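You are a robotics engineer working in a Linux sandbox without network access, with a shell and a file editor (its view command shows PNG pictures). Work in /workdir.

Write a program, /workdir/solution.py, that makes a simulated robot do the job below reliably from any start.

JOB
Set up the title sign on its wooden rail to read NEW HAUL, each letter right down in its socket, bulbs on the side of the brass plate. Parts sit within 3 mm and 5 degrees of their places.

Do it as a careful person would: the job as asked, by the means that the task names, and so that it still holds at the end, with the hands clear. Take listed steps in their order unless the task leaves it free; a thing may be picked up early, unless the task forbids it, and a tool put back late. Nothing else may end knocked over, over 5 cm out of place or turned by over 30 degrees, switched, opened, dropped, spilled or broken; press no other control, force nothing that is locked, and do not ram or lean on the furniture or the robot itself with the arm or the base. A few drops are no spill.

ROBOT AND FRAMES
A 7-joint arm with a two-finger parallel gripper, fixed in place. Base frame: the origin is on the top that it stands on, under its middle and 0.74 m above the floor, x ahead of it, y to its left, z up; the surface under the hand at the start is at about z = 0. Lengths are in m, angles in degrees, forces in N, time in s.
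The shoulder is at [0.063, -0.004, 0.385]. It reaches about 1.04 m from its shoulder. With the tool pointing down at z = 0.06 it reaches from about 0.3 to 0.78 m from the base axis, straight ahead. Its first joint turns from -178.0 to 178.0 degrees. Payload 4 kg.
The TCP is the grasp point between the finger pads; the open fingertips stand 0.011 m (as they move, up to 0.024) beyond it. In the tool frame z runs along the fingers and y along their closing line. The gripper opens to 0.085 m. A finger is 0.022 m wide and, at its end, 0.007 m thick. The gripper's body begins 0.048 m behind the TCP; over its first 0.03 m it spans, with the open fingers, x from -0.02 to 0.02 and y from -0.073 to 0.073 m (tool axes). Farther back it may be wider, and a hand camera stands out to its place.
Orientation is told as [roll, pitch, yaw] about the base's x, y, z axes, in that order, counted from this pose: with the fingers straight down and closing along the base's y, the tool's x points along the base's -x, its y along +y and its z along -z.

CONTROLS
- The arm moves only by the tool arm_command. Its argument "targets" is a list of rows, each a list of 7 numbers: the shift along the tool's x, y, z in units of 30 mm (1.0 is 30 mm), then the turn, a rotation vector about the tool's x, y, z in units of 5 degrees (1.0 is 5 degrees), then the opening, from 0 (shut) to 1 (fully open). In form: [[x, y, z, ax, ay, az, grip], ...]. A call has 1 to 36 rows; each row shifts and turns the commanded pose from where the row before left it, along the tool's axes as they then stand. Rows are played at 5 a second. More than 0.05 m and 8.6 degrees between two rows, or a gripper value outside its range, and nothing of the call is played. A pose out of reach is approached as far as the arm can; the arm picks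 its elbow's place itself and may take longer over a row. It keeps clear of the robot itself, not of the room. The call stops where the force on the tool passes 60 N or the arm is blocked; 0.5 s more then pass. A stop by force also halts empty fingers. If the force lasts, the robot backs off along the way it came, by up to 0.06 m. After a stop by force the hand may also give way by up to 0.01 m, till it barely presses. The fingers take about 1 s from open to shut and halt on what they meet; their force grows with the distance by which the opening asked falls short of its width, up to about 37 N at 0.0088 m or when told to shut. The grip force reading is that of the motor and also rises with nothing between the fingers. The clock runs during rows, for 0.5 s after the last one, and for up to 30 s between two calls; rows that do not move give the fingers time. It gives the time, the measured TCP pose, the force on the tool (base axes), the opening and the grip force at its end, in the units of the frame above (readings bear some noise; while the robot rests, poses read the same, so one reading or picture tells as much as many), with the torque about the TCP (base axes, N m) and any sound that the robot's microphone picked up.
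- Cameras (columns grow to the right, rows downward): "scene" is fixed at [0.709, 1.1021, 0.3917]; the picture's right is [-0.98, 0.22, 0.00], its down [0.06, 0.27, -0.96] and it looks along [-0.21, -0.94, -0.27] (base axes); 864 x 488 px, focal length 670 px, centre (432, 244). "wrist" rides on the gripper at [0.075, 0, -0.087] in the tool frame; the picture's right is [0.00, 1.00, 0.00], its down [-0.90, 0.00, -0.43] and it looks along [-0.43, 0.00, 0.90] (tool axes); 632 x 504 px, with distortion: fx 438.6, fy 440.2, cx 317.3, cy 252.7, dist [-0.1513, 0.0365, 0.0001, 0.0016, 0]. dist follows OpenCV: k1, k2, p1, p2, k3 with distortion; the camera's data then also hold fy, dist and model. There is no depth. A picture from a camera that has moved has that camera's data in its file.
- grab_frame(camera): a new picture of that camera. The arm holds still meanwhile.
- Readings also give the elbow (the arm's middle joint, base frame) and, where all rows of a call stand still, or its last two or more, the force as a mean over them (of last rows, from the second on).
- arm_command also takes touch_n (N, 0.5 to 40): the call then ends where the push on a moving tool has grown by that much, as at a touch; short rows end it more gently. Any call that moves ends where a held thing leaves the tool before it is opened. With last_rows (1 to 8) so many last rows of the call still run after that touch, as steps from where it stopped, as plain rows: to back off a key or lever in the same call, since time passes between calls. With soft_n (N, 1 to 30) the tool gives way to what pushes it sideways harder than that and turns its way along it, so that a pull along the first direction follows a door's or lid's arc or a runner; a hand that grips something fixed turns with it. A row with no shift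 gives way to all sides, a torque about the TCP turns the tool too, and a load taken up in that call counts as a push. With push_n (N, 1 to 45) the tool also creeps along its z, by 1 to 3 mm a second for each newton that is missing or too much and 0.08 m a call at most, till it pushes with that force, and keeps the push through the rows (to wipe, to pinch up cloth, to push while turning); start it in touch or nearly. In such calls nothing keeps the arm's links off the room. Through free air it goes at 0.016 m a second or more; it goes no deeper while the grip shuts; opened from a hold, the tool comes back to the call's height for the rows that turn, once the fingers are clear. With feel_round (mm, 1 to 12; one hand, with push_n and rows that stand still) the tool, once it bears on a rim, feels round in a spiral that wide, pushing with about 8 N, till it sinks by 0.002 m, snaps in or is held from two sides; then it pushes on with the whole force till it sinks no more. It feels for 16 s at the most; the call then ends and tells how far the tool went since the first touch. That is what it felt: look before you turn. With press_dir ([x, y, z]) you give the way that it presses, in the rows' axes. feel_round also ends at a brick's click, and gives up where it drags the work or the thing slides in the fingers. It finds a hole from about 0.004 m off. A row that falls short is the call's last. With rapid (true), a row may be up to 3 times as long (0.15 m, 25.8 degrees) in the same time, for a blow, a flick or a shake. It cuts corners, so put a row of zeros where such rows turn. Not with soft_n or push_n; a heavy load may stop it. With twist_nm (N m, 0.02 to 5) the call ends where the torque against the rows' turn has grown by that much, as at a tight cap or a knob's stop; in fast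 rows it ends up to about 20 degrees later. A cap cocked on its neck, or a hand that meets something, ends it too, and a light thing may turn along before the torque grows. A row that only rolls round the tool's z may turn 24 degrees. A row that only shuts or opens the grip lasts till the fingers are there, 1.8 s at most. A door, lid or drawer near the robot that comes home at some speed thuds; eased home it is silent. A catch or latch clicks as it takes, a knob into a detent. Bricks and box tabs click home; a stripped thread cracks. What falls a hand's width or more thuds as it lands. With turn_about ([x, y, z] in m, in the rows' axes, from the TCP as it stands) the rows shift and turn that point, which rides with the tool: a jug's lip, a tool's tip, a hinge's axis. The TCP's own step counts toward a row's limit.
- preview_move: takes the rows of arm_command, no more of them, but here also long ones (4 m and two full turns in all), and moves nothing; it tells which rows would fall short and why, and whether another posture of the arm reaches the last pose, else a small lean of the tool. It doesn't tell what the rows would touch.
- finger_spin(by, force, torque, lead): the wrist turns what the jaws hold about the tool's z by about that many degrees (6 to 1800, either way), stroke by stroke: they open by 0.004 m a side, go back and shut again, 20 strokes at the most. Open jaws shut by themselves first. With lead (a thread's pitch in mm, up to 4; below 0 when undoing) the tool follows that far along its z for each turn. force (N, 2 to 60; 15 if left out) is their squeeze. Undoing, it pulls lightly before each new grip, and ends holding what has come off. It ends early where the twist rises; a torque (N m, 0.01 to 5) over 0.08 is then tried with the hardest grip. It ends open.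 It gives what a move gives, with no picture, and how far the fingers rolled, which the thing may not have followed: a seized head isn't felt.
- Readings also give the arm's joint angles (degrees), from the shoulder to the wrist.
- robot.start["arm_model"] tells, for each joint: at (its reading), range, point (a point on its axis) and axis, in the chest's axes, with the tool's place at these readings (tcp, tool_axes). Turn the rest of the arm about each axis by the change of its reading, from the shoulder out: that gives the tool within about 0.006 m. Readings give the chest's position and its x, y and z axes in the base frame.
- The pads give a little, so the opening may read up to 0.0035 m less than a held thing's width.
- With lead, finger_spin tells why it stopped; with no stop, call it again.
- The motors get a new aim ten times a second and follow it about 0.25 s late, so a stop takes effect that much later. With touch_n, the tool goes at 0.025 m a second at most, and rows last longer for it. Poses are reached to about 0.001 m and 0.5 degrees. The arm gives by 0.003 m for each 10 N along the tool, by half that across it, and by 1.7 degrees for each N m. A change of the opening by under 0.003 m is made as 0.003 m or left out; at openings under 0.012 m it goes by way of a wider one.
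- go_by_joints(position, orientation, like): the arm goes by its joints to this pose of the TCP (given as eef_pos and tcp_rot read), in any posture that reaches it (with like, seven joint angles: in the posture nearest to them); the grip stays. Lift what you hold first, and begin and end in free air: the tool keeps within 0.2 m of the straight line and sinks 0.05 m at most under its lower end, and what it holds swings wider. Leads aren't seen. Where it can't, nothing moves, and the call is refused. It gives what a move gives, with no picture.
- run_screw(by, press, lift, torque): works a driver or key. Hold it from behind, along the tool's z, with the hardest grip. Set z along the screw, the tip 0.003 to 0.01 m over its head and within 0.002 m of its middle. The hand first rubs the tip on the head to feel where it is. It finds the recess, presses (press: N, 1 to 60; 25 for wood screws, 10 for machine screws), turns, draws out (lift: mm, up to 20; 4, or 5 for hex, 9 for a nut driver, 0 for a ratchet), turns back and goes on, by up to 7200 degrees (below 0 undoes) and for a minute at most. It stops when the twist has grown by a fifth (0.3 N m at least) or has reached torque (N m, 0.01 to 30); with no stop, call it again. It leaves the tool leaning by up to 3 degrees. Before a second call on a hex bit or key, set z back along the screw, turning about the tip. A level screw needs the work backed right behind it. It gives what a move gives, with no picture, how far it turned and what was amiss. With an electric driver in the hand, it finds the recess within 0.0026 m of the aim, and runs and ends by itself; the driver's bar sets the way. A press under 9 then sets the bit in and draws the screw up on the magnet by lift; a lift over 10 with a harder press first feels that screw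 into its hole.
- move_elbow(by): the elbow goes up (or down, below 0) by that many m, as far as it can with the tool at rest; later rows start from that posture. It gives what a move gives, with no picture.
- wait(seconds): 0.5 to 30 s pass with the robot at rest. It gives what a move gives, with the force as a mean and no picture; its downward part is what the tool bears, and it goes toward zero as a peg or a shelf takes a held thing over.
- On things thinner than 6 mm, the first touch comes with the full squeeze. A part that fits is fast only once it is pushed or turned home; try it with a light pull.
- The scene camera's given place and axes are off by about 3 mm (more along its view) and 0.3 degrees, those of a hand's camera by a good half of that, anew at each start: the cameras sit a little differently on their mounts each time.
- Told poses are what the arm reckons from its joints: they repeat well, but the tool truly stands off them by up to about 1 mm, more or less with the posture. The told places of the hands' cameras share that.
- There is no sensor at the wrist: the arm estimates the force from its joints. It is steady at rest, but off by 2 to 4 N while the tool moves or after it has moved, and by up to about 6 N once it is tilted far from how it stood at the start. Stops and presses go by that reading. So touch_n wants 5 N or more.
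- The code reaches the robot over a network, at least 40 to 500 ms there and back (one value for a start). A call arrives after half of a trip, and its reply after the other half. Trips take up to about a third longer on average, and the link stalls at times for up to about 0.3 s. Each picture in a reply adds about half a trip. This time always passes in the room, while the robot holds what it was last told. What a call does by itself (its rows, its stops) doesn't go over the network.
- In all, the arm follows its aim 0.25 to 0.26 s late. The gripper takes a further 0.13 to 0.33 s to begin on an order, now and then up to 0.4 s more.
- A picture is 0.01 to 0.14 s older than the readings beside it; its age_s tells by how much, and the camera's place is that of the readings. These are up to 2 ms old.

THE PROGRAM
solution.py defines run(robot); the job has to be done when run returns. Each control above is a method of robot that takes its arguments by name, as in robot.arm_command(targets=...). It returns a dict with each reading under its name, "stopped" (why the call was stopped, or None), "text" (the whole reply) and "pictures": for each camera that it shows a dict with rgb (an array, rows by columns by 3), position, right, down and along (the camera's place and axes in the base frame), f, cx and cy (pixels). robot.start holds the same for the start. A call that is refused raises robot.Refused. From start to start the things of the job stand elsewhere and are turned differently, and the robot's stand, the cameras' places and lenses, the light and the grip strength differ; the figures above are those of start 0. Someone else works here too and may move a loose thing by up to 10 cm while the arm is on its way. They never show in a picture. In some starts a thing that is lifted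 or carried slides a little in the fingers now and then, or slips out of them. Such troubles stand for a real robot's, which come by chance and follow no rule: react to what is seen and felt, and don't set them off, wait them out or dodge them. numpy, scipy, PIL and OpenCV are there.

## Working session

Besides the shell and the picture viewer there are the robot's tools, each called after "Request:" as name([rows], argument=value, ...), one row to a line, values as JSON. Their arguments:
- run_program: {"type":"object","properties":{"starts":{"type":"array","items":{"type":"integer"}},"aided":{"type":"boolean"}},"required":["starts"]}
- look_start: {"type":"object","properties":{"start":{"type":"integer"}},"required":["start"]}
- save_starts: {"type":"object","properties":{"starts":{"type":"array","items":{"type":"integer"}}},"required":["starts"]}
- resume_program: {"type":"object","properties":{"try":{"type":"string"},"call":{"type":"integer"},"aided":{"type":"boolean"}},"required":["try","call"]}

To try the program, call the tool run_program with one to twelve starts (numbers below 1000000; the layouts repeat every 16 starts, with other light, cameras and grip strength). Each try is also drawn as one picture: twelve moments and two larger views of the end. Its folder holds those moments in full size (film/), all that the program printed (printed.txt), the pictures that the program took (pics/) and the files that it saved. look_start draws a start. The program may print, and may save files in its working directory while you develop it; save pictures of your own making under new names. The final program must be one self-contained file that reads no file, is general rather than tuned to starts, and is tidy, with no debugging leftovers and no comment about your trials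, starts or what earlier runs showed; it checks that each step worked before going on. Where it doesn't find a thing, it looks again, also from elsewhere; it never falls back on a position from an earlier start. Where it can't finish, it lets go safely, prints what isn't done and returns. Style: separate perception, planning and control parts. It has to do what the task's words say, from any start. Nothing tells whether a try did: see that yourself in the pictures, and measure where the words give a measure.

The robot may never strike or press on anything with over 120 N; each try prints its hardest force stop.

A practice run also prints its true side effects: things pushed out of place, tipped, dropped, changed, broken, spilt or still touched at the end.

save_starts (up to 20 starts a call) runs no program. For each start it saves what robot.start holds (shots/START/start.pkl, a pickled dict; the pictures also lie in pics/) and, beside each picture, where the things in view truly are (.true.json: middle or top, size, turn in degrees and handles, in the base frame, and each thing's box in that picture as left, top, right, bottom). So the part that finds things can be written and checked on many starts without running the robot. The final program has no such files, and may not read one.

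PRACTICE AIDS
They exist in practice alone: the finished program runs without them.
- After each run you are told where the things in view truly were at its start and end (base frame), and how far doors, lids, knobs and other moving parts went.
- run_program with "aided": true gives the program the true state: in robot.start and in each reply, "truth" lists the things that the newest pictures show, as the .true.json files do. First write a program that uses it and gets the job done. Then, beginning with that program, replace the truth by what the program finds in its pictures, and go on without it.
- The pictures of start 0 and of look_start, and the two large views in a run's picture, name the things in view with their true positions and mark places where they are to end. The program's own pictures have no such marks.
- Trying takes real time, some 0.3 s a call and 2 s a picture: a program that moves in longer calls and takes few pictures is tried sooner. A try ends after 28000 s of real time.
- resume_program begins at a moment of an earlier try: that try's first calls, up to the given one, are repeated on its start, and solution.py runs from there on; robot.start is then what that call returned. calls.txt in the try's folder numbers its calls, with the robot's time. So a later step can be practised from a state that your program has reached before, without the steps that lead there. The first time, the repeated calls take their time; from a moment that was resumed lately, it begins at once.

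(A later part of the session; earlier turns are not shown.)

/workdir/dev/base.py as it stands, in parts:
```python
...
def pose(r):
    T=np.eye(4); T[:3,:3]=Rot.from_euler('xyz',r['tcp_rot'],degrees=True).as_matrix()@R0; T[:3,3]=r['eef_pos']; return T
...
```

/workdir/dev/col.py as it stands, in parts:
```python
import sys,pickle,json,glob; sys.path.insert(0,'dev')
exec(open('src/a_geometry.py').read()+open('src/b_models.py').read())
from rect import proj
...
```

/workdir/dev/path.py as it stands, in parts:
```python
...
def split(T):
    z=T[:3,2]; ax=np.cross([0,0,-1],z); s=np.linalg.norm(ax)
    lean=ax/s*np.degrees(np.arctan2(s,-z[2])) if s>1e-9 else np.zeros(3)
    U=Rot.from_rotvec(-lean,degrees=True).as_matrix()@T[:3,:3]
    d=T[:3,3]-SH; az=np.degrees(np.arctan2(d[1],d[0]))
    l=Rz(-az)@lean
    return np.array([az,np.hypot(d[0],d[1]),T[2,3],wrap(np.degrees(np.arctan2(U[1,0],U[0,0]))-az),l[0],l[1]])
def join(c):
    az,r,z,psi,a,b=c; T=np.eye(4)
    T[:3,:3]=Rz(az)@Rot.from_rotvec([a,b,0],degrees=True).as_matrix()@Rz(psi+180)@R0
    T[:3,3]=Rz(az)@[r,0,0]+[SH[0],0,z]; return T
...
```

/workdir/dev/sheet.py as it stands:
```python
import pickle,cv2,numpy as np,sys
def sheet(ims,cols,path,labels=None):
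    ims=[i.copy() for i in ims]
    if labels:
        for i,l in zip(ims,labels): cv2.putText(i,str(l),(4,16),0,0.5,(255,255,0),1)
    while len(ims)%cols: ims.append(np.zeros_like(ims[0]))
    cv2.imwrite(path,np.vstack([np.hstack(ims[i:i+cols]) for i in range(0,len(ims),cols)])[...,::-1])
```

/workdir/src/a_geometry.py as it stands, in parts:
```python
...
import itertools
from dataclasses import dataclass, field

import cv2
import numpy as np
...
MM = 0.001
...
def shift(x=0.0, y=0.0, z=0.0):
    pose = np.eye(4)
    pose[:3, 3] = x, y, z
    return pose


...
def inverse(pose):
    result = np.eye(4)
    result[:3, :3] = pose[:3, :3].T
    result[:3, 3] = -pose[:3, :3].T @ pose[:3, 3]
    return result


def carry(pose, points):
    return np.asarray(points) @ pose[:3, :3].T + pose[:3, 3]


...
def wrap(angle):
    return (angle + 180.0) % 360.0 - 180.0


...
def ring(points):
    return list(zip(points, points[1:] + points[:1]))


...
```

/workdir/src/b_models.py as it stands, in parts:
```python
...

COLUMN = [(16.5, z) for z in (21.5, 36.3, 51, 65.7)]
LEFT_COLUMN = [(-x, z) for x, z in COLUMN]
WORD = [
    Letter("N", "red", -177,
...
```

```bash
cd /workdir && cat shots/0/pics/000_scene.true.json | python -c "
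import json,sys
d=json.load(sys.stdin)
for t in (d if isinstance(d,list) else d.get('things',d)): print(t)
" ; cat > dev/v1.py <<'E'
import sys,pickle; sys.path.insert(0,'dev')
from sheet import *
ims=[];lab=[]
for s in (0,1,8):
    L=pickle.load(open(f'runs/009_start{s}/log.pkl','rb'))
    for r in L[1:]:
        if r.get('pictures'): ims.append(r['pictures']['wrist']['rgb']); lab.append(s)
sheet(ims,3,'v/a.png',lab)
ims=[];lab=[]
for s in (9,13,15):
    L=pickle.load(open(f'runs/009_start{s}/log.pkl','rb'))
    for r in L[1:]:
        if r.get('pictures'): ims.append(r['pictures']['wrist']['rgb']); lab.append(s)
sheet(ims,3,'v/b.png',lab)
E
python dev/v1.py
```

```text
{'name': 'sign rail', 'centre': [0.644, 0.266, 0.015], 'size': [0.43, 0.07, 0.03], 'yaw': -138.0, 'tilt': 0, 'foot_top_z': [0.0, 0.03], 'box': [192, 283, 444, 429]}
{'name': 'red sign letter', 'centre': [0.364, 0.19, 0.036], 'size': [0.048, 0.024, 0.072], 'yaw': 31.0, 'tilt': 0, 'foot_top_z': [0.0, 0.072], 'box': [507, 266, 539, 320]}
{'name': 'orange sign letter', 'centre': [0.563, 0.314, 0.036], 'size': [0.048, 0.024, 0.072], 'yaw': -138.0, 'tilt': 0, 'foot_top_z': [0.0, 0.072], 'box': [392, 305, 427, 371]}
{'name': 'yellow sign letter', 'centre': [0.712, 0.215, 0.036], 'size': [0.048, 0.024, 0.072], 'yaw': -107.0, 'tilt': 0, 'foot_top_z': [0.0, 0.072], 'box': [280, 288, 307, 347]}
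{'name': 'green sign letter', 'centre': [0.557, 0.036, 0.036], 'size': [0.048, 0.024, 0.072], 'yaw': -41.0, 'tilt': 0, 'foot_top_z': [0.0, 0.072], 'box': [368, 247, 400, 295]}
{'name': 'teal sign letter', 'centre': [0.777, 0.273, 0.036], 'size': [0.048, 0.024, 0.072], 'yaw': 34.0, 'tilt': 0, 'foot_top_z': [0.0, 0.072], 'box': [222, 310, 265, 371]}
{'name': 'blue sign letter', 'centre': [0.541, 0.424, 0.036], 'size': [0.048, 0.024, 0.072], 'yaw': -29.0, 'tilt': 0, 'foot_top_z': [0.0, 0.072], 'box': [425, 339, 470, 409]}
{'name': 'purple sign letter', 'centre': [0.506, 0.351, 0.036], 'size': [0.048, 0.024, 0.072], 'yaw': 114.0, 'tilt': 0, 'foot_top_z': [0.0, 0.072], 'box': [442, 311, 481, 378]}
{'name': 'pink sign letter', 'centre': [0.484, 0.23, 0.036], 'size': [0.048, 0.024, 0.072], 'yaw': -120.0, 'tilt': 0, 'foot_top_z': [0.0, 0.072], 'box': [441, 279, 466, 337]}
{'name': 'shock mount', 'centre': [0.382, 0.071, 0.022], 'size': [0.058, 0.058, 0.044], 'yaw': -135.0, 'tilt': 0, 'foot_top_z': [0.0, 0.044], 'box': [472, 261, 507, 293]}
{'name': 'microphone stem', 'centre': [0.301, 0.032, 0.023], 'size': [0.027, 0.027, 0.046], 'yaw': -135.0, 'tilt': 0, 'foot_top_z': [0.0, 0.046], 'box': [519, 254, 532, 273]}
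```

View /workdir/v/a.png

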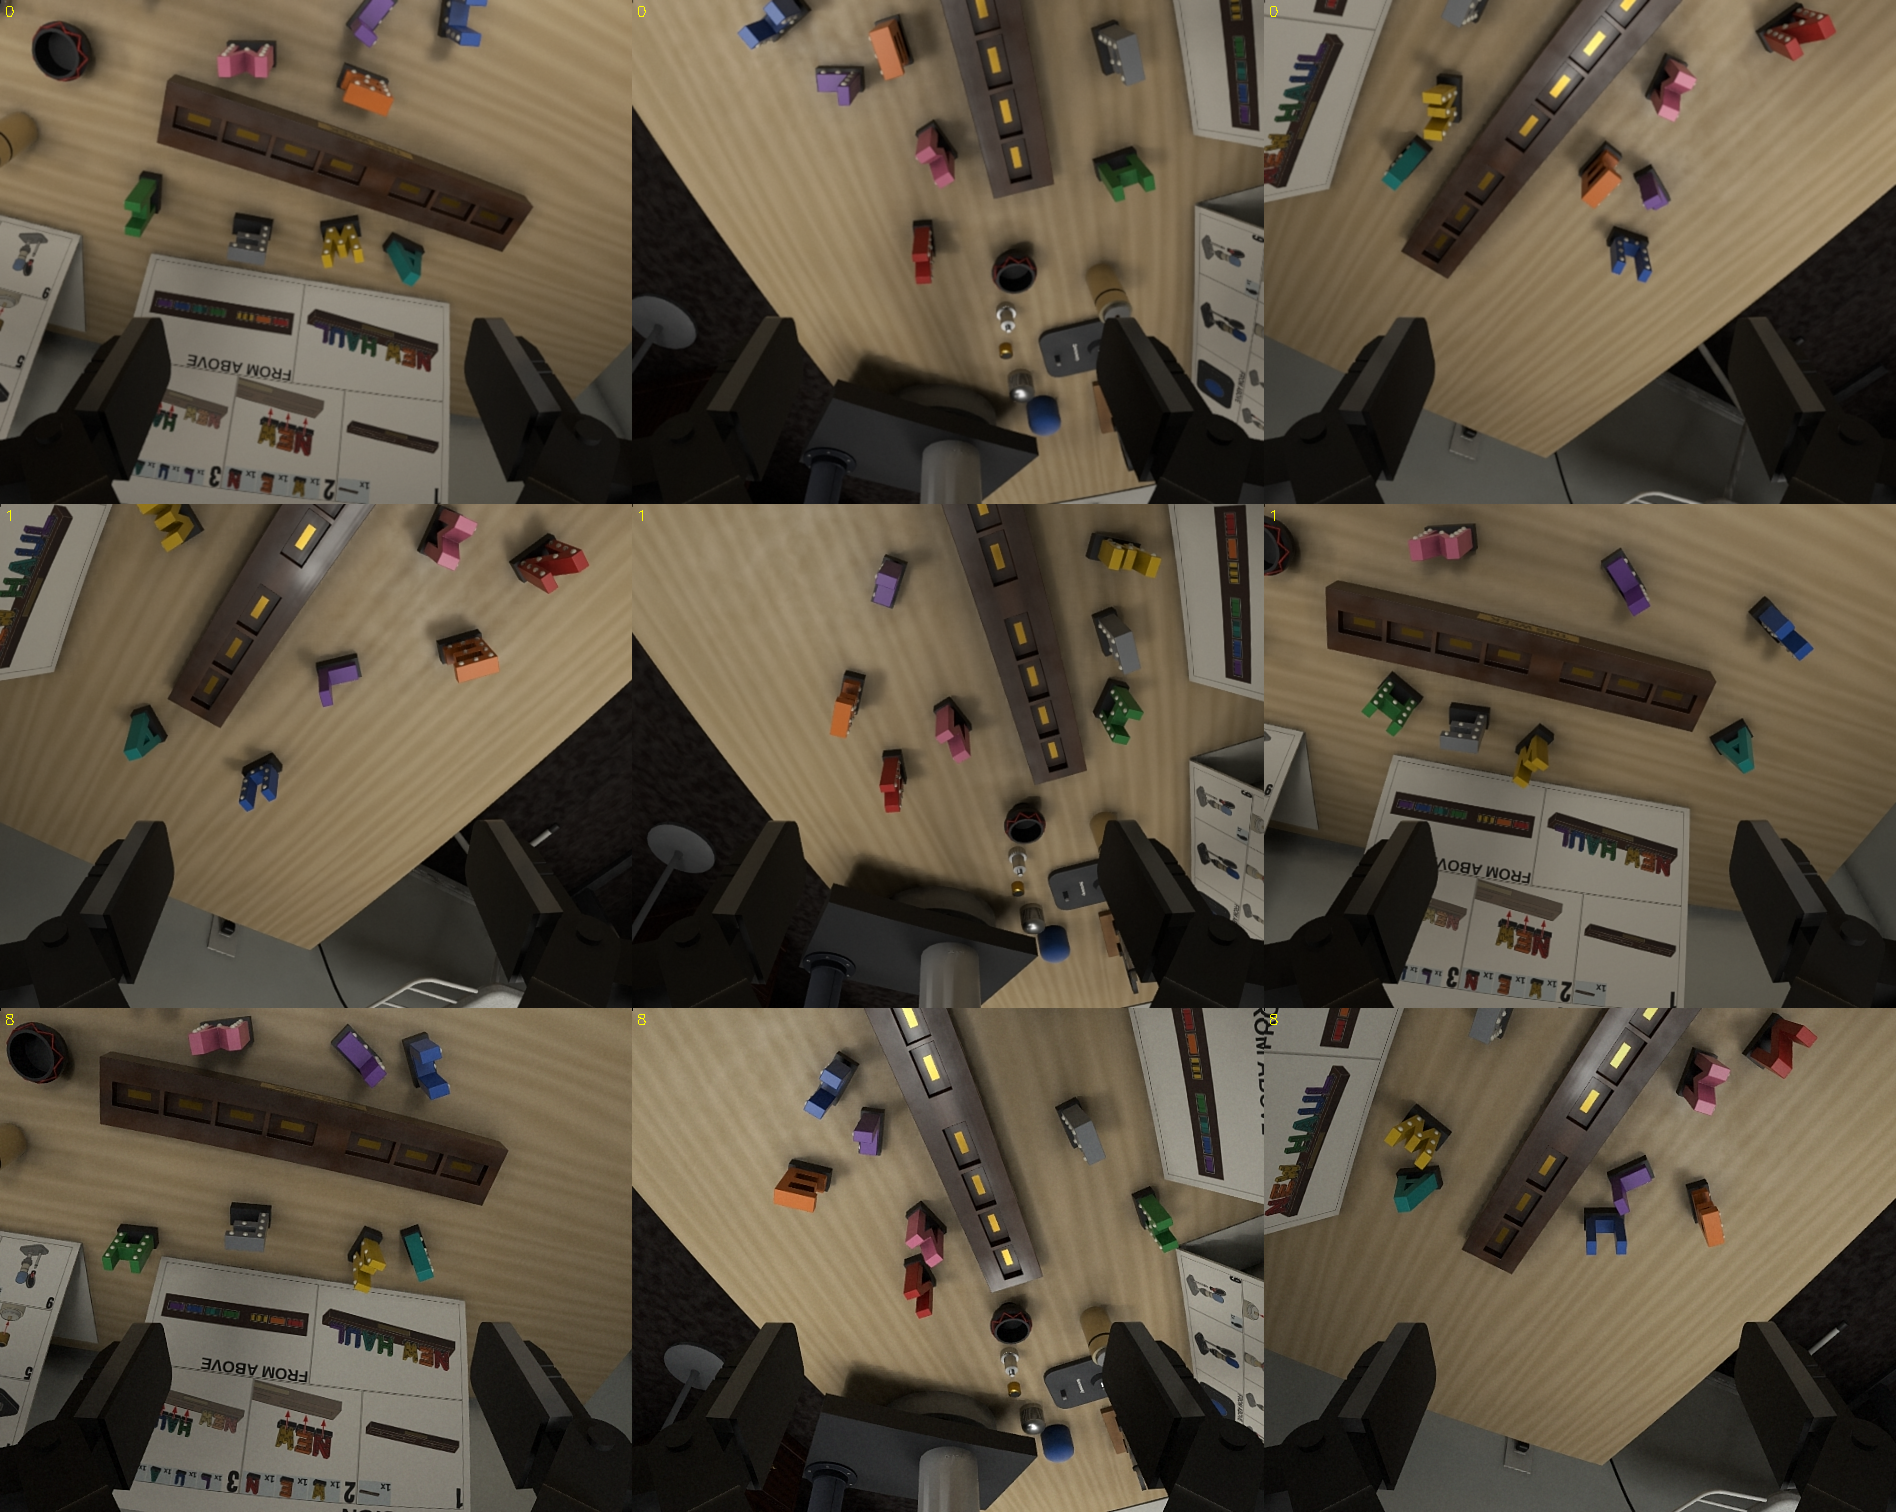

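View /workdir/v/b.png

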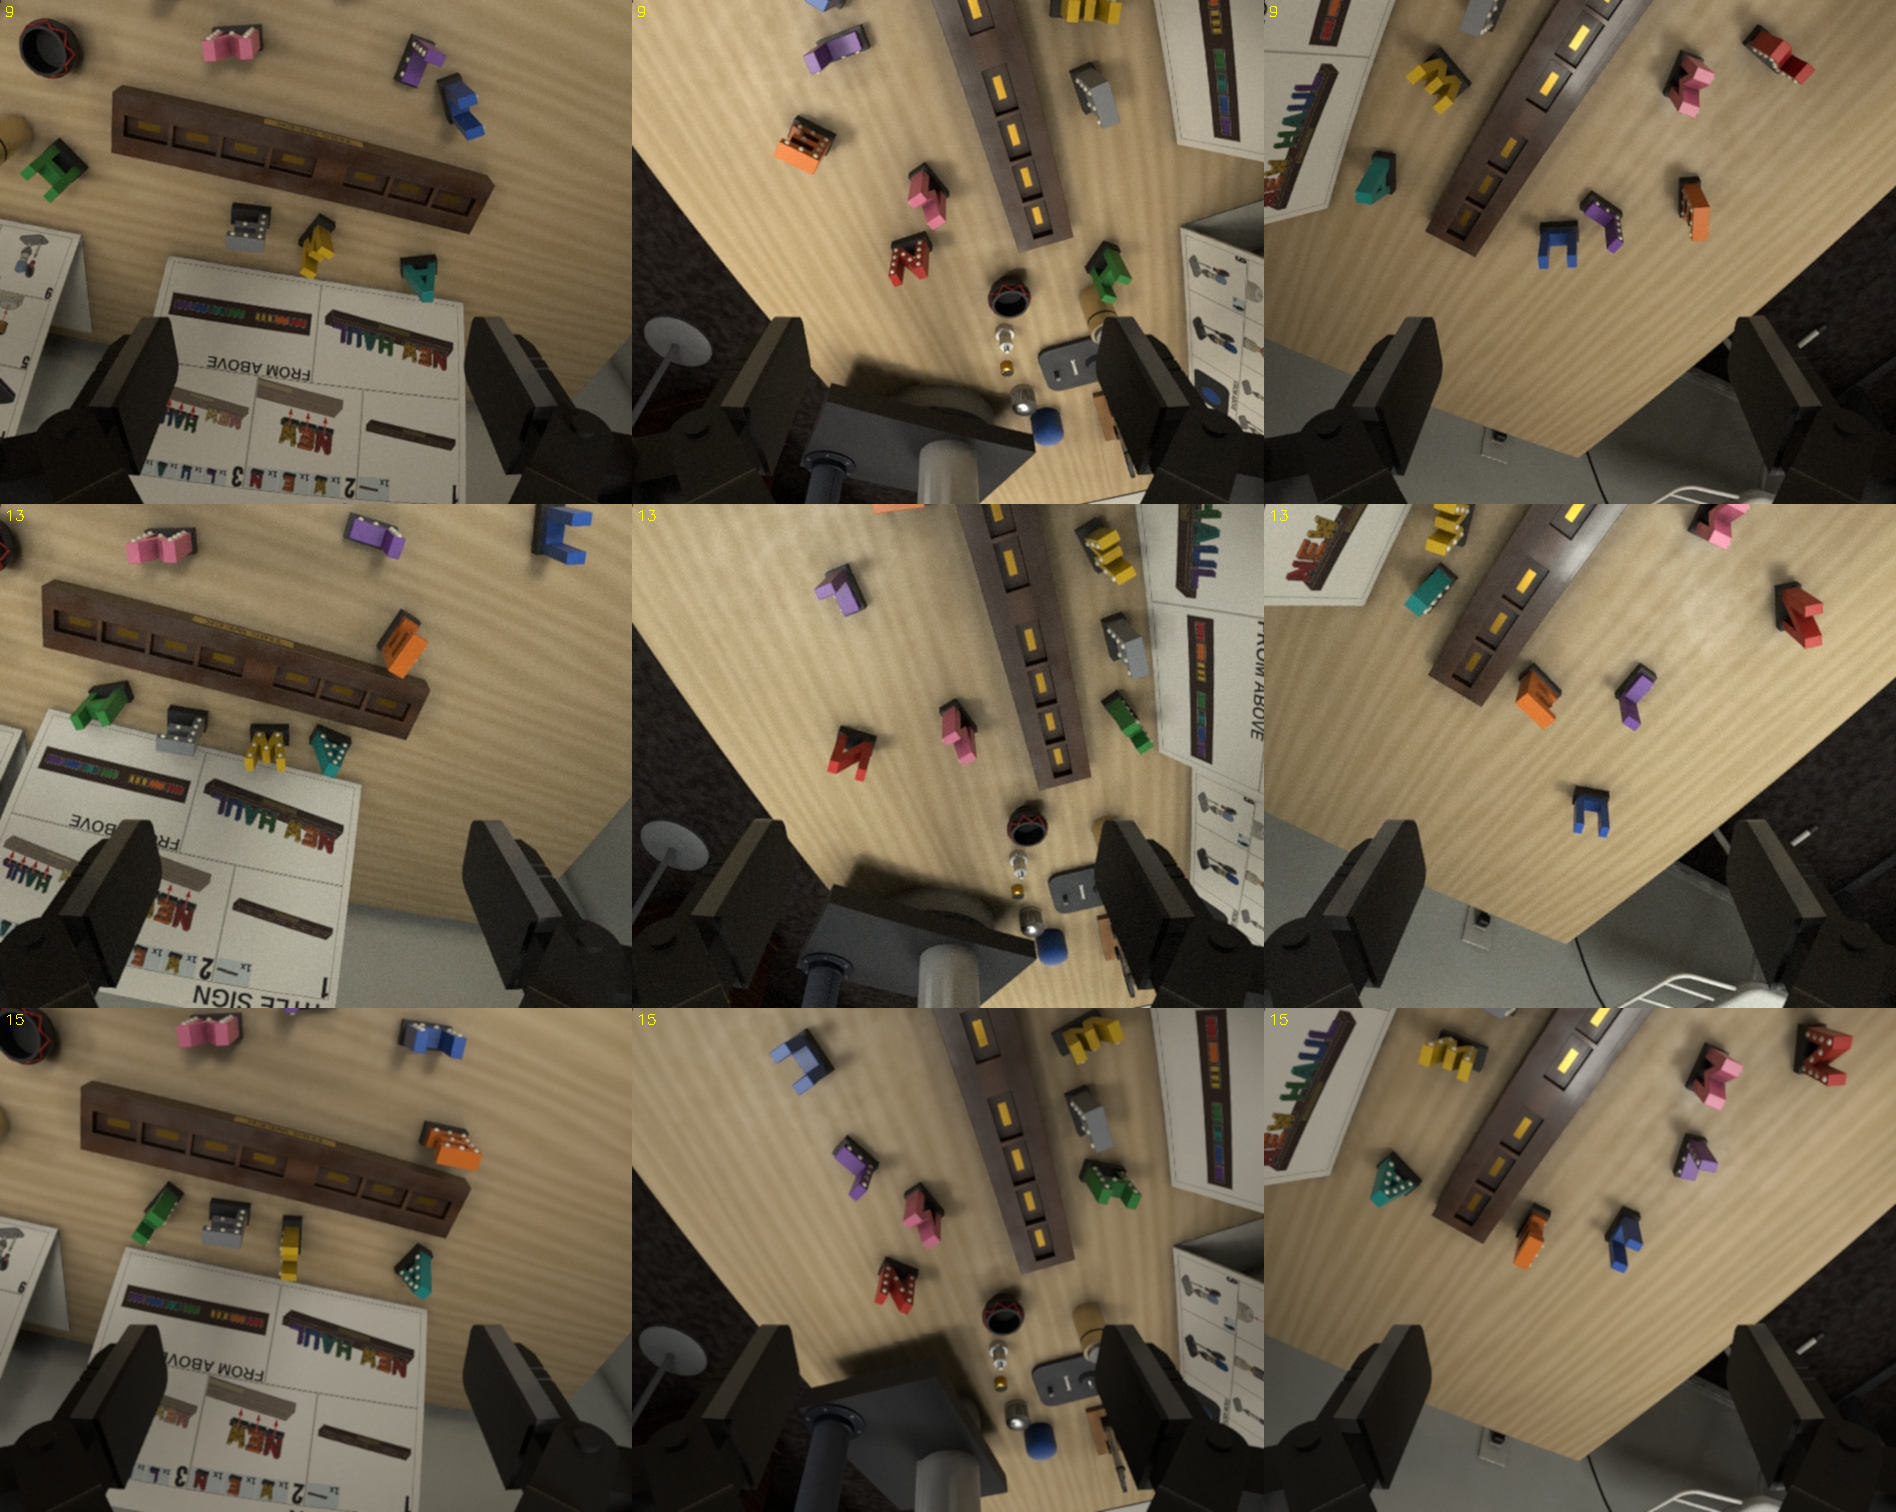

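```bash
cd /workdir && cat > dev/v2.py <<'E'
import sys,pickle; sys.path.insert(0,'dev')
from sheet import *
L=pickle.load(open('runs/006_start2/log.pkl','rb'))
P=[(r['tag'],r['pictures']['wrist']) for r in L[1:] if r.get('pictures') and 'wrist' in r['pictures']]
print([t for t,_ in P]); print({k:v for k,v in P[0][1].items() if k!='rgb'})
print({k:v for k,v in L[0].items() if k not in('pictures','truth','text')})
sel=[(t,p) for t,p in P if t.split()[-1] in('h20','pre') ]
print(len(sel))
sheet([p['rgb'] for t,p in sel[:12]],4,'v/a.png',[t for t,p in sel[:12]])
E
python dev/v2.py
```

```text
['open 1', 'open 0.7', 'open 0.5', 'open 0.35', 'open 0.2', 'open 0', 'red above', 'red pre', 'red at', 'red shut', 'red lift', 'red over', 'red h20', 'red h4', 'red ins', 'red feel', 'red done', 'orange above', 'orange pre', 'orange at', 'orange shut', 'orange lift', 'orange over', 'orange h20', 'orange h4', 'orange ins', 'orange done', 'yellow above', 'yellow pre', 'yellow at', 'yellow shut', 'yellow lift', 'yellow over', 'yellow h20', 'yellow h4', 'yellow ins', 'yellow feel', 'yellow done', 'green above', 'green pre', 'green at', 'green shut', 'green lift', 'green over', 'green h20', 'green h4', 'green ins', 'green feel', 'green done', 'teal above', 'teal pre', 'teal at', 'teal shut', 'teal lift', 'teal over', 'teal h20', 'teal h4', 'teal ins', 'teal feel', 'teal done', 'blue above', 'blue pre', 'blue at', 'blue shut', 'blue lift', 'blue over', 'blue h20', 'blue h4', 'blue ins', 'blue feel', 'blue done', 'purple above', 'purple pre', 'purple at', 'purple shut', 'purple lift', 'purple over', 'purple h20', 'purple h4', 'purple ins', 'purple feel', 'purple done']
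{'position': array([0.4509, 0.1748, 0.3854]), 'right': array([ 1.    , -0.0063,  0.0017]), 'down': array([-0.0065, -0.9018,  0.4322]), 'along': array([-0.0012, -0.4322, -0.9018]), 'f': 438.6, 'cx': 317.3, 'cy': 252.7, 'fy': 440.2, 'dist': array([-1.513e-01,  3.650e-02,  1.000e-04,  1.600e-03,  0.000e+00]), 'model': 'radial', 'age_s': 0.105}
{'stopped': None, 'clock': 0.0, 'eef_pos': [0.5057, -0.1222, 0.2889], 'tcp_rot': [0.0, 0.0, -0.1], 'wrist_force': [0.0, 0.0, 0.0], 'moment': [0.0, 0.0, 0.0], 'gripper_width': 0.0852, 'grip_force': 0.1, 'joint angles': [12.2, 31.2, 42.5, 94.7, -23.1, 63.2, -143.2], 'elbow': [0.278, 0.04, 0.7421], 'chest position': [-0.0001, 0.0001, 0.3848], 'chest axes': [[1.0, -0.0002, 0.0], [0.0002, 1.0, 0.0], [0.0, 0.0, 1.0]], 'arm_model': {'at': [12.24, 31.23, 42.54, 94.73, -23.14, 63.2, -143.25], 'range': [[-175.0, 175.0], [-126.0, 126.0], [-175.0, 175.0], [2.0, 145.0], [-175.0, 175.0], [-117.0, 117.0], [-175.0, 175.0]], 'point': [[0.06, 0.0, -0.1283], [0.0611, -0.0053, 0.0], [0.1691, 0.0116, 0.1799], [0.2783, 0.0401, 0.3576], [0.4298, -0.0659, 0.2613], [0.5056, -0.1224, 0.2135], [0.5057, -0.1222, 0.046]], 'axis': [[0.0, 0.0, 1.0], [-0.2119, 0.9773, 0.0], [-0.5067, -0.1099, -0.8551], [0.4089, 0.8426, -0.3505], [-0.7146, 0.5345, 0.4513], [0.599, 0.8007, 0.0002], [0.0002, -0.0004, 1.0]], 'slides': [False, False, False, False, False, False, False], 'tcp': [0.5057, -0.1221, -0.096], 'tool_axes': [[-1.0, 0.0008, 0.0002], [0.0008, 1.0, 0.0004], [-0.0002, 0.0004, -1.0]]}}
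14
```

View /workdir/v/a.png

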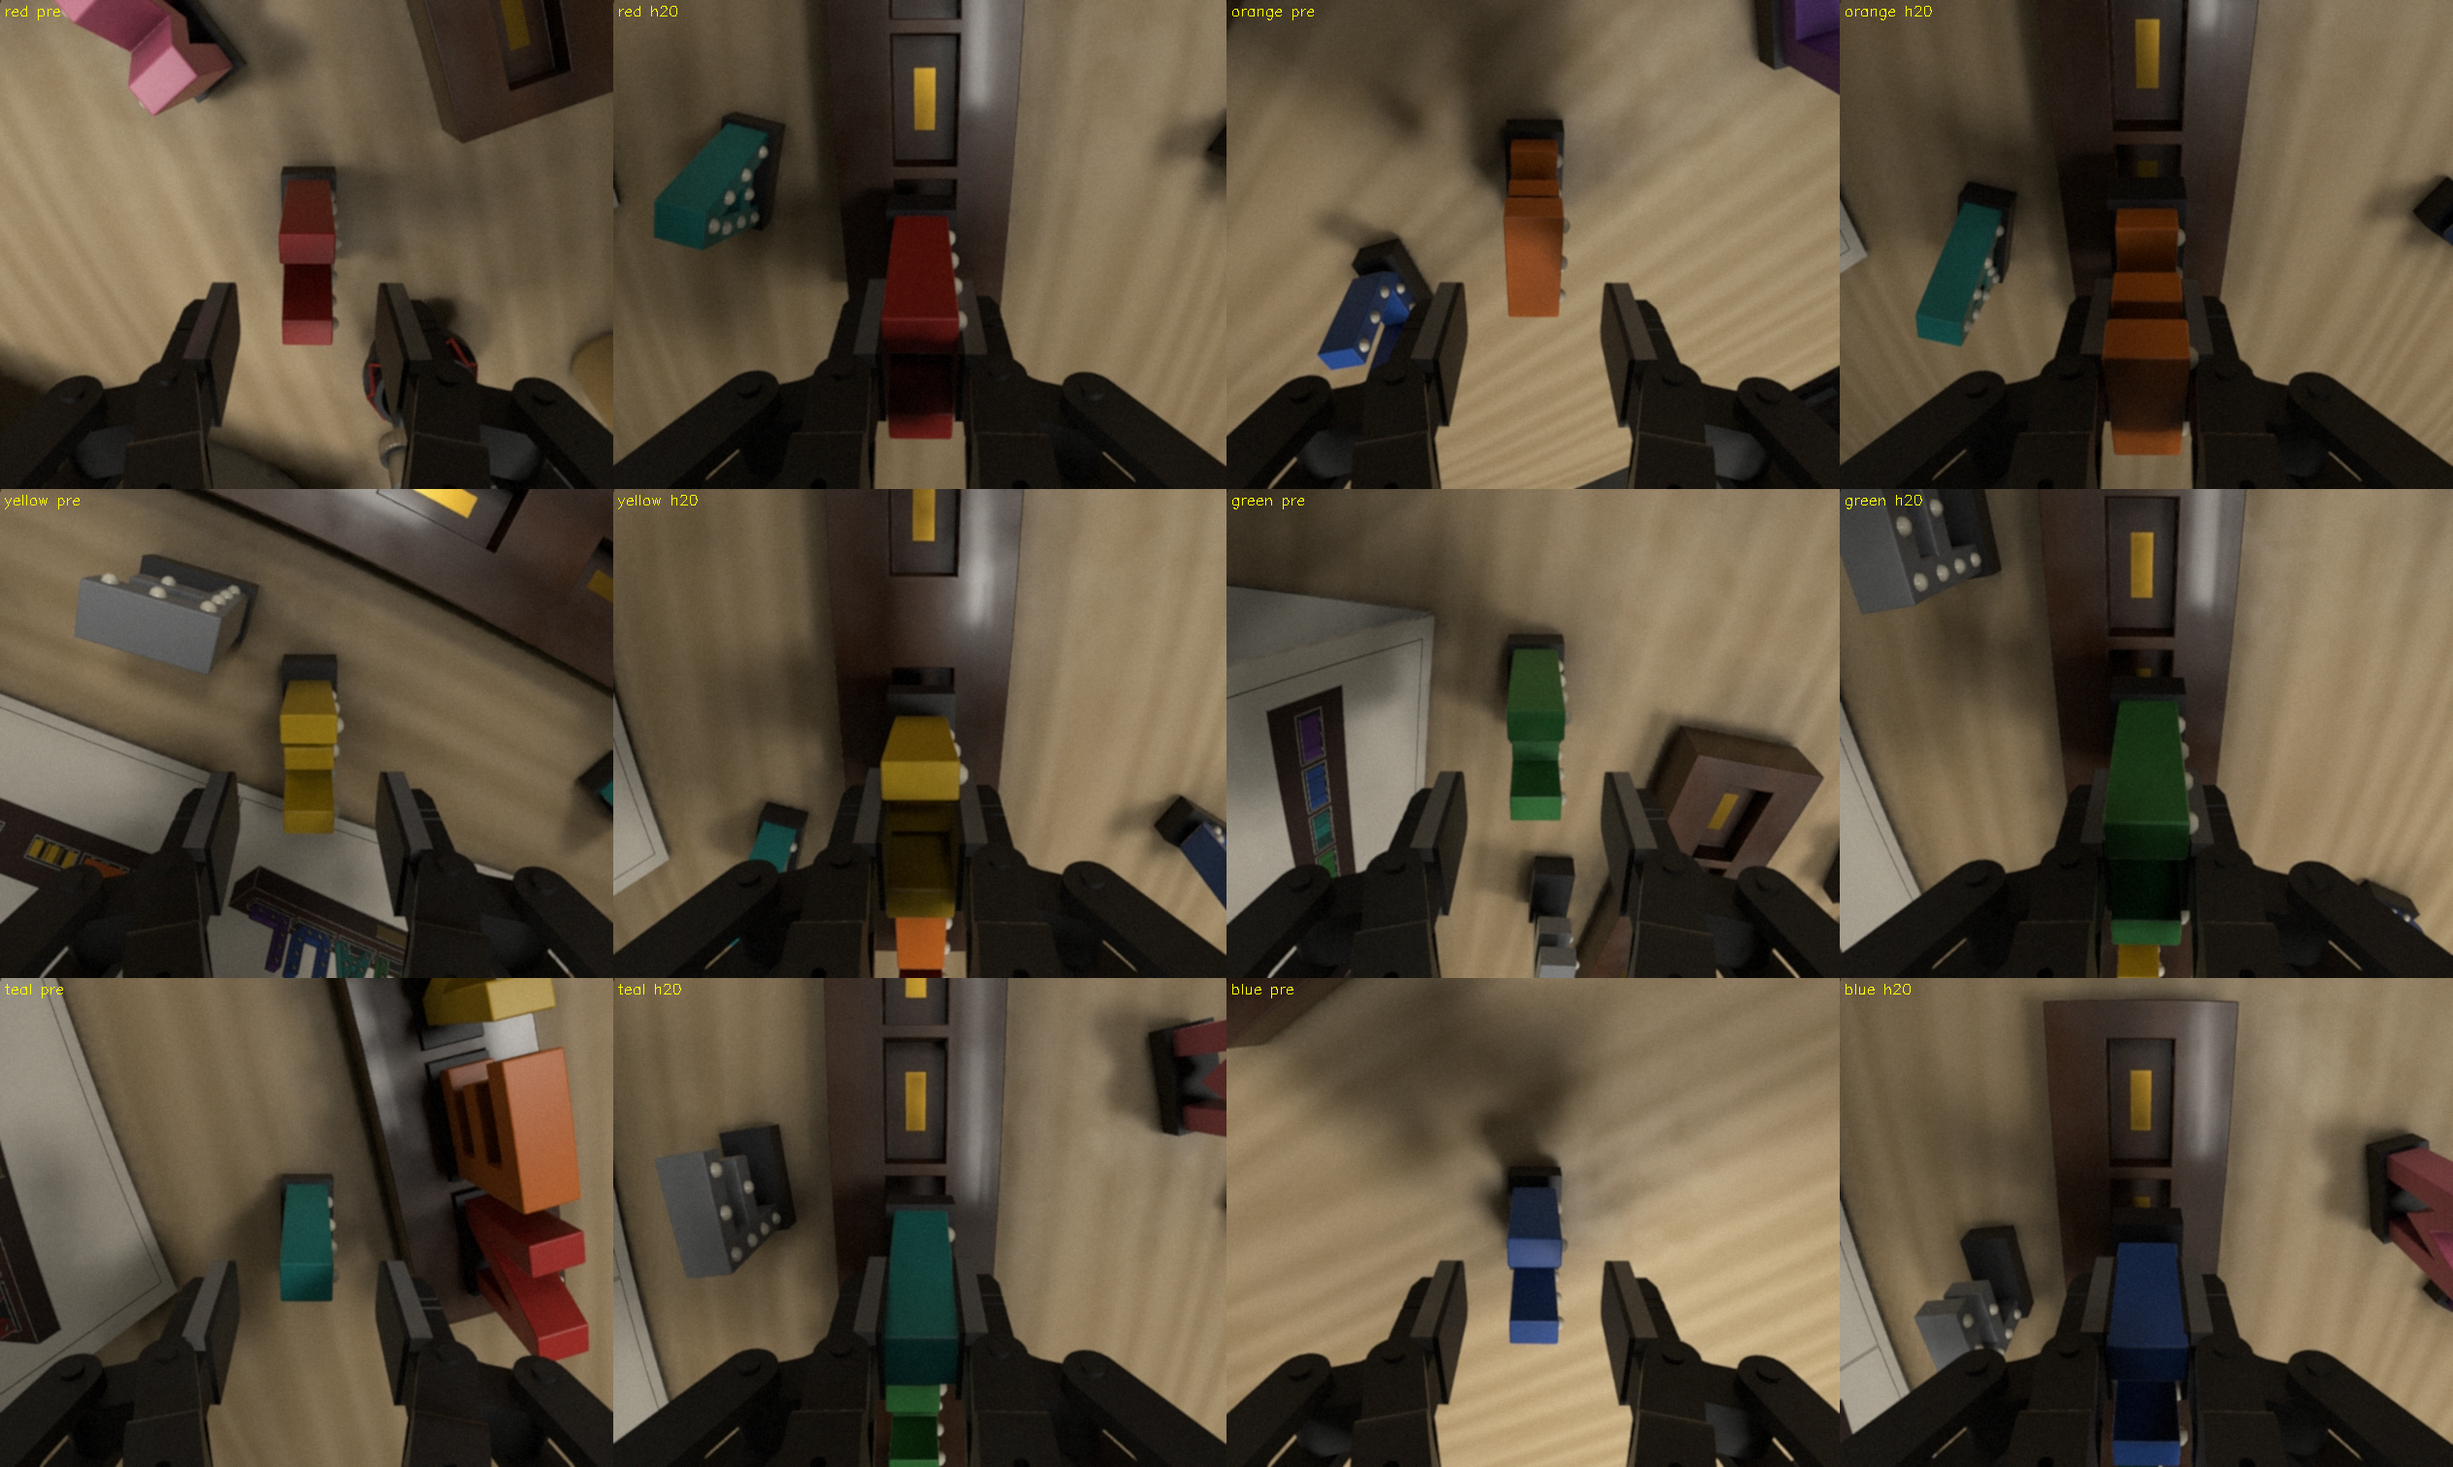

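```bash
cd /workdir && python - <<'E'
s=open('src/b_models.py').read()
hand='''

class Hand:
    """The gripper's shape in the tool frame."""
    FULL_OPENING = 85 * MM
    CAMERA = np.array([75, 0, -87]) * MM

    @staticmethod
    def tip(opening):
        """How far the fingertips stand beyond the TCP."""
        return (np.sqrt(57.1 ** 2 - (opening / MM / 2 - 5.5) ** 2) - 33.1) * MM

    @classmethod
    def fingers(cls, opening):
        """Pads and links as (half depth along x, four corners in the y-z plane), in mm."""
        h, tip = opening / MM / 2, cls.tip(opening) / MM
        shapes = [(11, [(h, tip), (h + 7, tip), (h + 7, tip - 38), (h, tip - 38)]),
                  (8, [(h + 7, tip - 3), (h + 14, tip - 6), (h + 18, tip - 38), (h + 7, tip - 38)]),
                  (20, [(h + 1, tip - 39), (h + 18, tip - 36), (40, -90), (6, -90)]),
                  (14, [(h + 14, tip - 39), (h + 34, tip - 40), (72, -82), (40, -90)])]
        return [(depth, [(side * y, z) for y, z in corners]) for depth, corners in shapes for side in (-1, 1)]

    @classmethod
    def pieces(cls, opening):
        """The corners of the convex pieces that the hand's camera sees."""
        return [np.array([(x, y, z) for x in (-depth, depth) for y, z in corners]) * MM
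                for depth, corners in cls.fingers(opening)]

    @classmethod
    @lru_cache(maxsize=None)
    def surface(cls, opening):
        """Points all over the hand, its camera and the wrist."""
        points = []
        for depth, corners in cls.fingers(opening):
            rim = [p for a, b in ring(corners) for p in np.linspace(a, b, 2 + int(np.hypot(*np.subtract(a, b)) / 11))[1:]]
            points += [(x, y, z) for x in (-depth, 0, depth) for y, z in rim]
        for z, radius in ((-80, 25), (-103, 39), (-137, 49), (-180, 49), (-230, 49), (-300, 52)):
            points += [(radius * np.cos(a), radius * np.sin(a), z) for a in np.radians(range(0, 360, 24))]
        points += itertools.product((58, 78, 98), (-16, 0, 16), (-80, -100, -120))
        points += itertools.product((-58, -35), (-16, 0, 16), (-83, -121))
        points += itertools.product((-20, 0, 20), (-12, 0, 12), (-62,))
        return np.array(points) * MM
'''
s=s.replace("\n\nCOLUMN = ",hand+"\n\nCOLUMN = ")
open('src/b_models.py','w').write(s)
s=open('src/a_geometry.py').read()
s=s.replace("from dataclasses import dataclass, field\n","from dataclasses import dataclass, field\nfrom functools import lru_cache\n")
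open('src/a_geometry.py','w').write(s)
E
cat > src/c_perception.py <<'E'


# ======================================================================================
# Perception
# ======================================================================================

HUES = {"red": (349, 371), "orange": (13, 33), "yellow": (41, 62), "green": (90, 152),
        "teal": (158, 195), "blue": (203, 240), "purple": (250, 300), "pink": (315, 349)}
KINDS = ["hidden", "other", "table", "dark", "wood"] + list(HUES)
HIDDEN, OTHER, TABLE, DARK, WOOD = range(5)
TABLE_TINT = np.array([0.14, -0.28])


class View:
    """A picture without distortion, with its camera's pose and the kind of thing at each pixel."""

    def __init__(self, picture, tool=None, opening=None):
        height, width = picture["rgb"].shape[:2]
        border = 40 if "dist" in picture else 0
        self.size = width + 2 * border, height + 2 * border
        self.focal, self.centre = picture["f"], np.array(self.size) / 2
        lens = np.array([[self.focal, 0, picture["cx"] - 0.5],
                         [0, picture.get("fy", self.focal), picture["cy"] - 0.5], [0, 0, 1]])
        pinhole = np.array([[self.focal, 0, self.centre[0]], [0, self.focal, self.centre[1]], [0, 0, 1]])
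        u, v = cv2.initUndistortRectifyMap(lens, np.array(picture.get("dist", [0.0] * 5)), None, pinhole,
                                           self.size, cv2.CV_32FC1)
        self.image = cv2.remap(picture["rgb"].astype(np.float32), u, v, cv2.INTER_CUBIC,
                               borderMode=cv2.BORDER_REPLICATE).clip(0, 255)
        self.pose = shift(*picture["position"])
        axes = np.array([picture["right"], picture["down"], picture["along"]]).T
        self.pose[:3, :3] = Rotation.from_matrix(axes).as_matrix()
        self.eye, self.tool = self.pose[:3, 3], tool
        self.outside = (u < 2) | (u > width - 3) | (v < 2) | (v > height - 3)
        self.fingers = [] if tool is None else [carry(tool, piece) for piece in Hand.pieces(opening)]
        self.kinds = self._classify(self.outside | self.cover(self.fingers, 3))

    def _classify(self, hidden):
        smooth = cv2.GaussianBlur(self.image, (0, 0), 0.9) + 1
        tint = np.log(smooth[..., [0, 2]] / smooth[..., [1]])
        table_tint, level = TABLE_TINT, 120.0
        for reach in (0.14, 0.08):
            alike = (np.abs(tint - table_tint).max(2) < reach) & (smooth[..., 1] > 60) & ~hidden
            if alike.mean() > 0.05:
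                table_tint, level = np.median(tint[alike], 0), np.median(smooth[..., 1][alike])
        red_gain, blue_gain = np.exp(TABLE_TINT - table_tint)
        hue, saturation, value = cv2.split(cv2.cvtColor(smooth * np.float32([red_gain, 1, blue_gain]) / np.float32(level),
                                                        cv2.COLOR_RGB2HSV))
        self.saturation, self.value = saturation, value
        kinds = np.full(hidden.shape, OTHER, np.uint8)
        kinds[value < 0.36] = DARK
        kinds[(wrap(hue - 14) ** 2 < 17 ** 2) & (saturation > 0.14) & (value > 0.16) & (value < 0.85)] = WOOD
        kinds[(hue > 30) & (hue < 47) & (saturation > 0.18) & (saturation < 0.5) & (value > 0.3)] = TABLE
        for name, (low, high) in HUES.items():
            least = {"red": 0.52, "orange": 0.52, "yellow": 0.6, "pink": 0.33}.get(name, 0.27)
            vivid = (saturation > least) & (saturation * value > 0.08)
            if name in ("red", "orange"):
                vivid &= (value > 0.75) | (saturation > 0.68)
            kinds[((hue - low) % 360 < high - low) & vivid] = KINDS.index(name)
        kinds[hidden] = HIDDEN
        return kinds

    def project(self, points):
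        local = carry(inverse(self.pose), points)
        return self.centre + self.focal * local[..., :2] / np.maximum(local[..., 2:], 5 * MM)

    def ground(self, pixels, z):
        """Where the sight lines of these pixels come down to the height z."""
        rays = np.c_[(np.reshape(pixels, (-1, 2)) - self.centre) / self.focal, np.ones(np.size(pixels) // 2)]
        rays = rays @ self.pose[:3, :3].T
        return self.eye + rays * ((z - self.eye[2]) / np.minimum(rays[:, 2], -1e-3))[:, None]

    def cover(self, pieces, grow=0, corner=(0, 0), size=None):
        """The pixels that convex pieces cover, in the whole picture or in a window of it."""
        mask = np.zeros((size or self.size)[::-1], np.uint8)
        for piece in pieces:
            outline = cv2.convexHull(np.int32((self.project(piece) - corner).clip(-9999, 9999) * 16))
            cv2.fillConvexPoly(mask, outline, 1, cv2.LINE_8, 4)
        if grow:
            mask = cv2.dilate(mask, np.ones((2 * grow + 1, 2 * grow + 1), np.uint8))
        return mask.astype(bool)

    def read(self, layer, pixels, beyond=0):
        """A layer's values at pixels of any shape."""
        column, row = np.moveaxis(np.rint(pixels).astype(int), -1, 0)
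        inside = (column >= 0) & (column < self.size[0]) & (row >= 0) & (row < self.size[1])
        return np.where(inside, layer[row.clip(0, self.size[1] - 1), column.clip(0, self.size[0] - 1)], beyond)
E
cat > dev/lib.py <<'E'
import sys,pickle,json,glob,time,os
sys.path.insert(0,'dev')
from sheet import sheet
_src=''.join(open(f).read() for f in sorted(glob.glob('/workdir/src/*.py')))
open('/workdir/dev/_all.py','w').write(_src)
from _all import *
np.set_printoptions(precision=3,suppress=True,linewidth=200)
def tool_of(r):
    T=np.eye(4); T[:3,:3]=Rotation.from_euler('xyz',r['tcp_rot'],degrees=True).as_matrix()@np.diag([-1.,1,-1]); T[:3,3]=r['eef_pos']; return T
def load(run,pick=lambda t:True):
    L=pickle.load(open(f'runs/{run}/log.pkl','rb')); out=[]; last=L[0]
    for r in L[1:]:
        if 'eef_pos' in r: last=r
        if r.get('pictures') and 'wrist' in r['pictures'] and pick(r.get('tag','')):
            v=View(r['pictures']['wrist'],tool_of(last),last['gripper_width']); v.tag=r.get('tag'); v.truth=r.get('truth'); v.reading=last; out.append(v)
    return L,out
PAL=np.array([(0,0,0),(200,200,200),(150,130,90),(50,50,50),(90,50,40),(255,0,0),(255,128,0),(255,255,0),(0,200,0),(0,200,200),(0,60,255),(160,0,255),(255,130,200)],np.uint8)
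def u8(v,g=0.7): return (255*(v.image/255)**g).astype(np.uint8)
E
cat > dev/t1.py <<'E'
from lib import *
ims=[]
for run,idx in (('009_start1',[0,1]),('009_start15',[2]),('009_start8',[1])):
    L,V=load(run)
    for i in idx: ims+= [u8(V[i]),PAL[V[i].kinds]]
L,V=load('006_start2',lambda t:t in('teal pre','orange h20'))
for v in V: ims+=[u8(v),PAL[v.kinds]]
sheet(ims,4,'v/a.png')
E
python dev/t1.py
```

```text
(no output)
```

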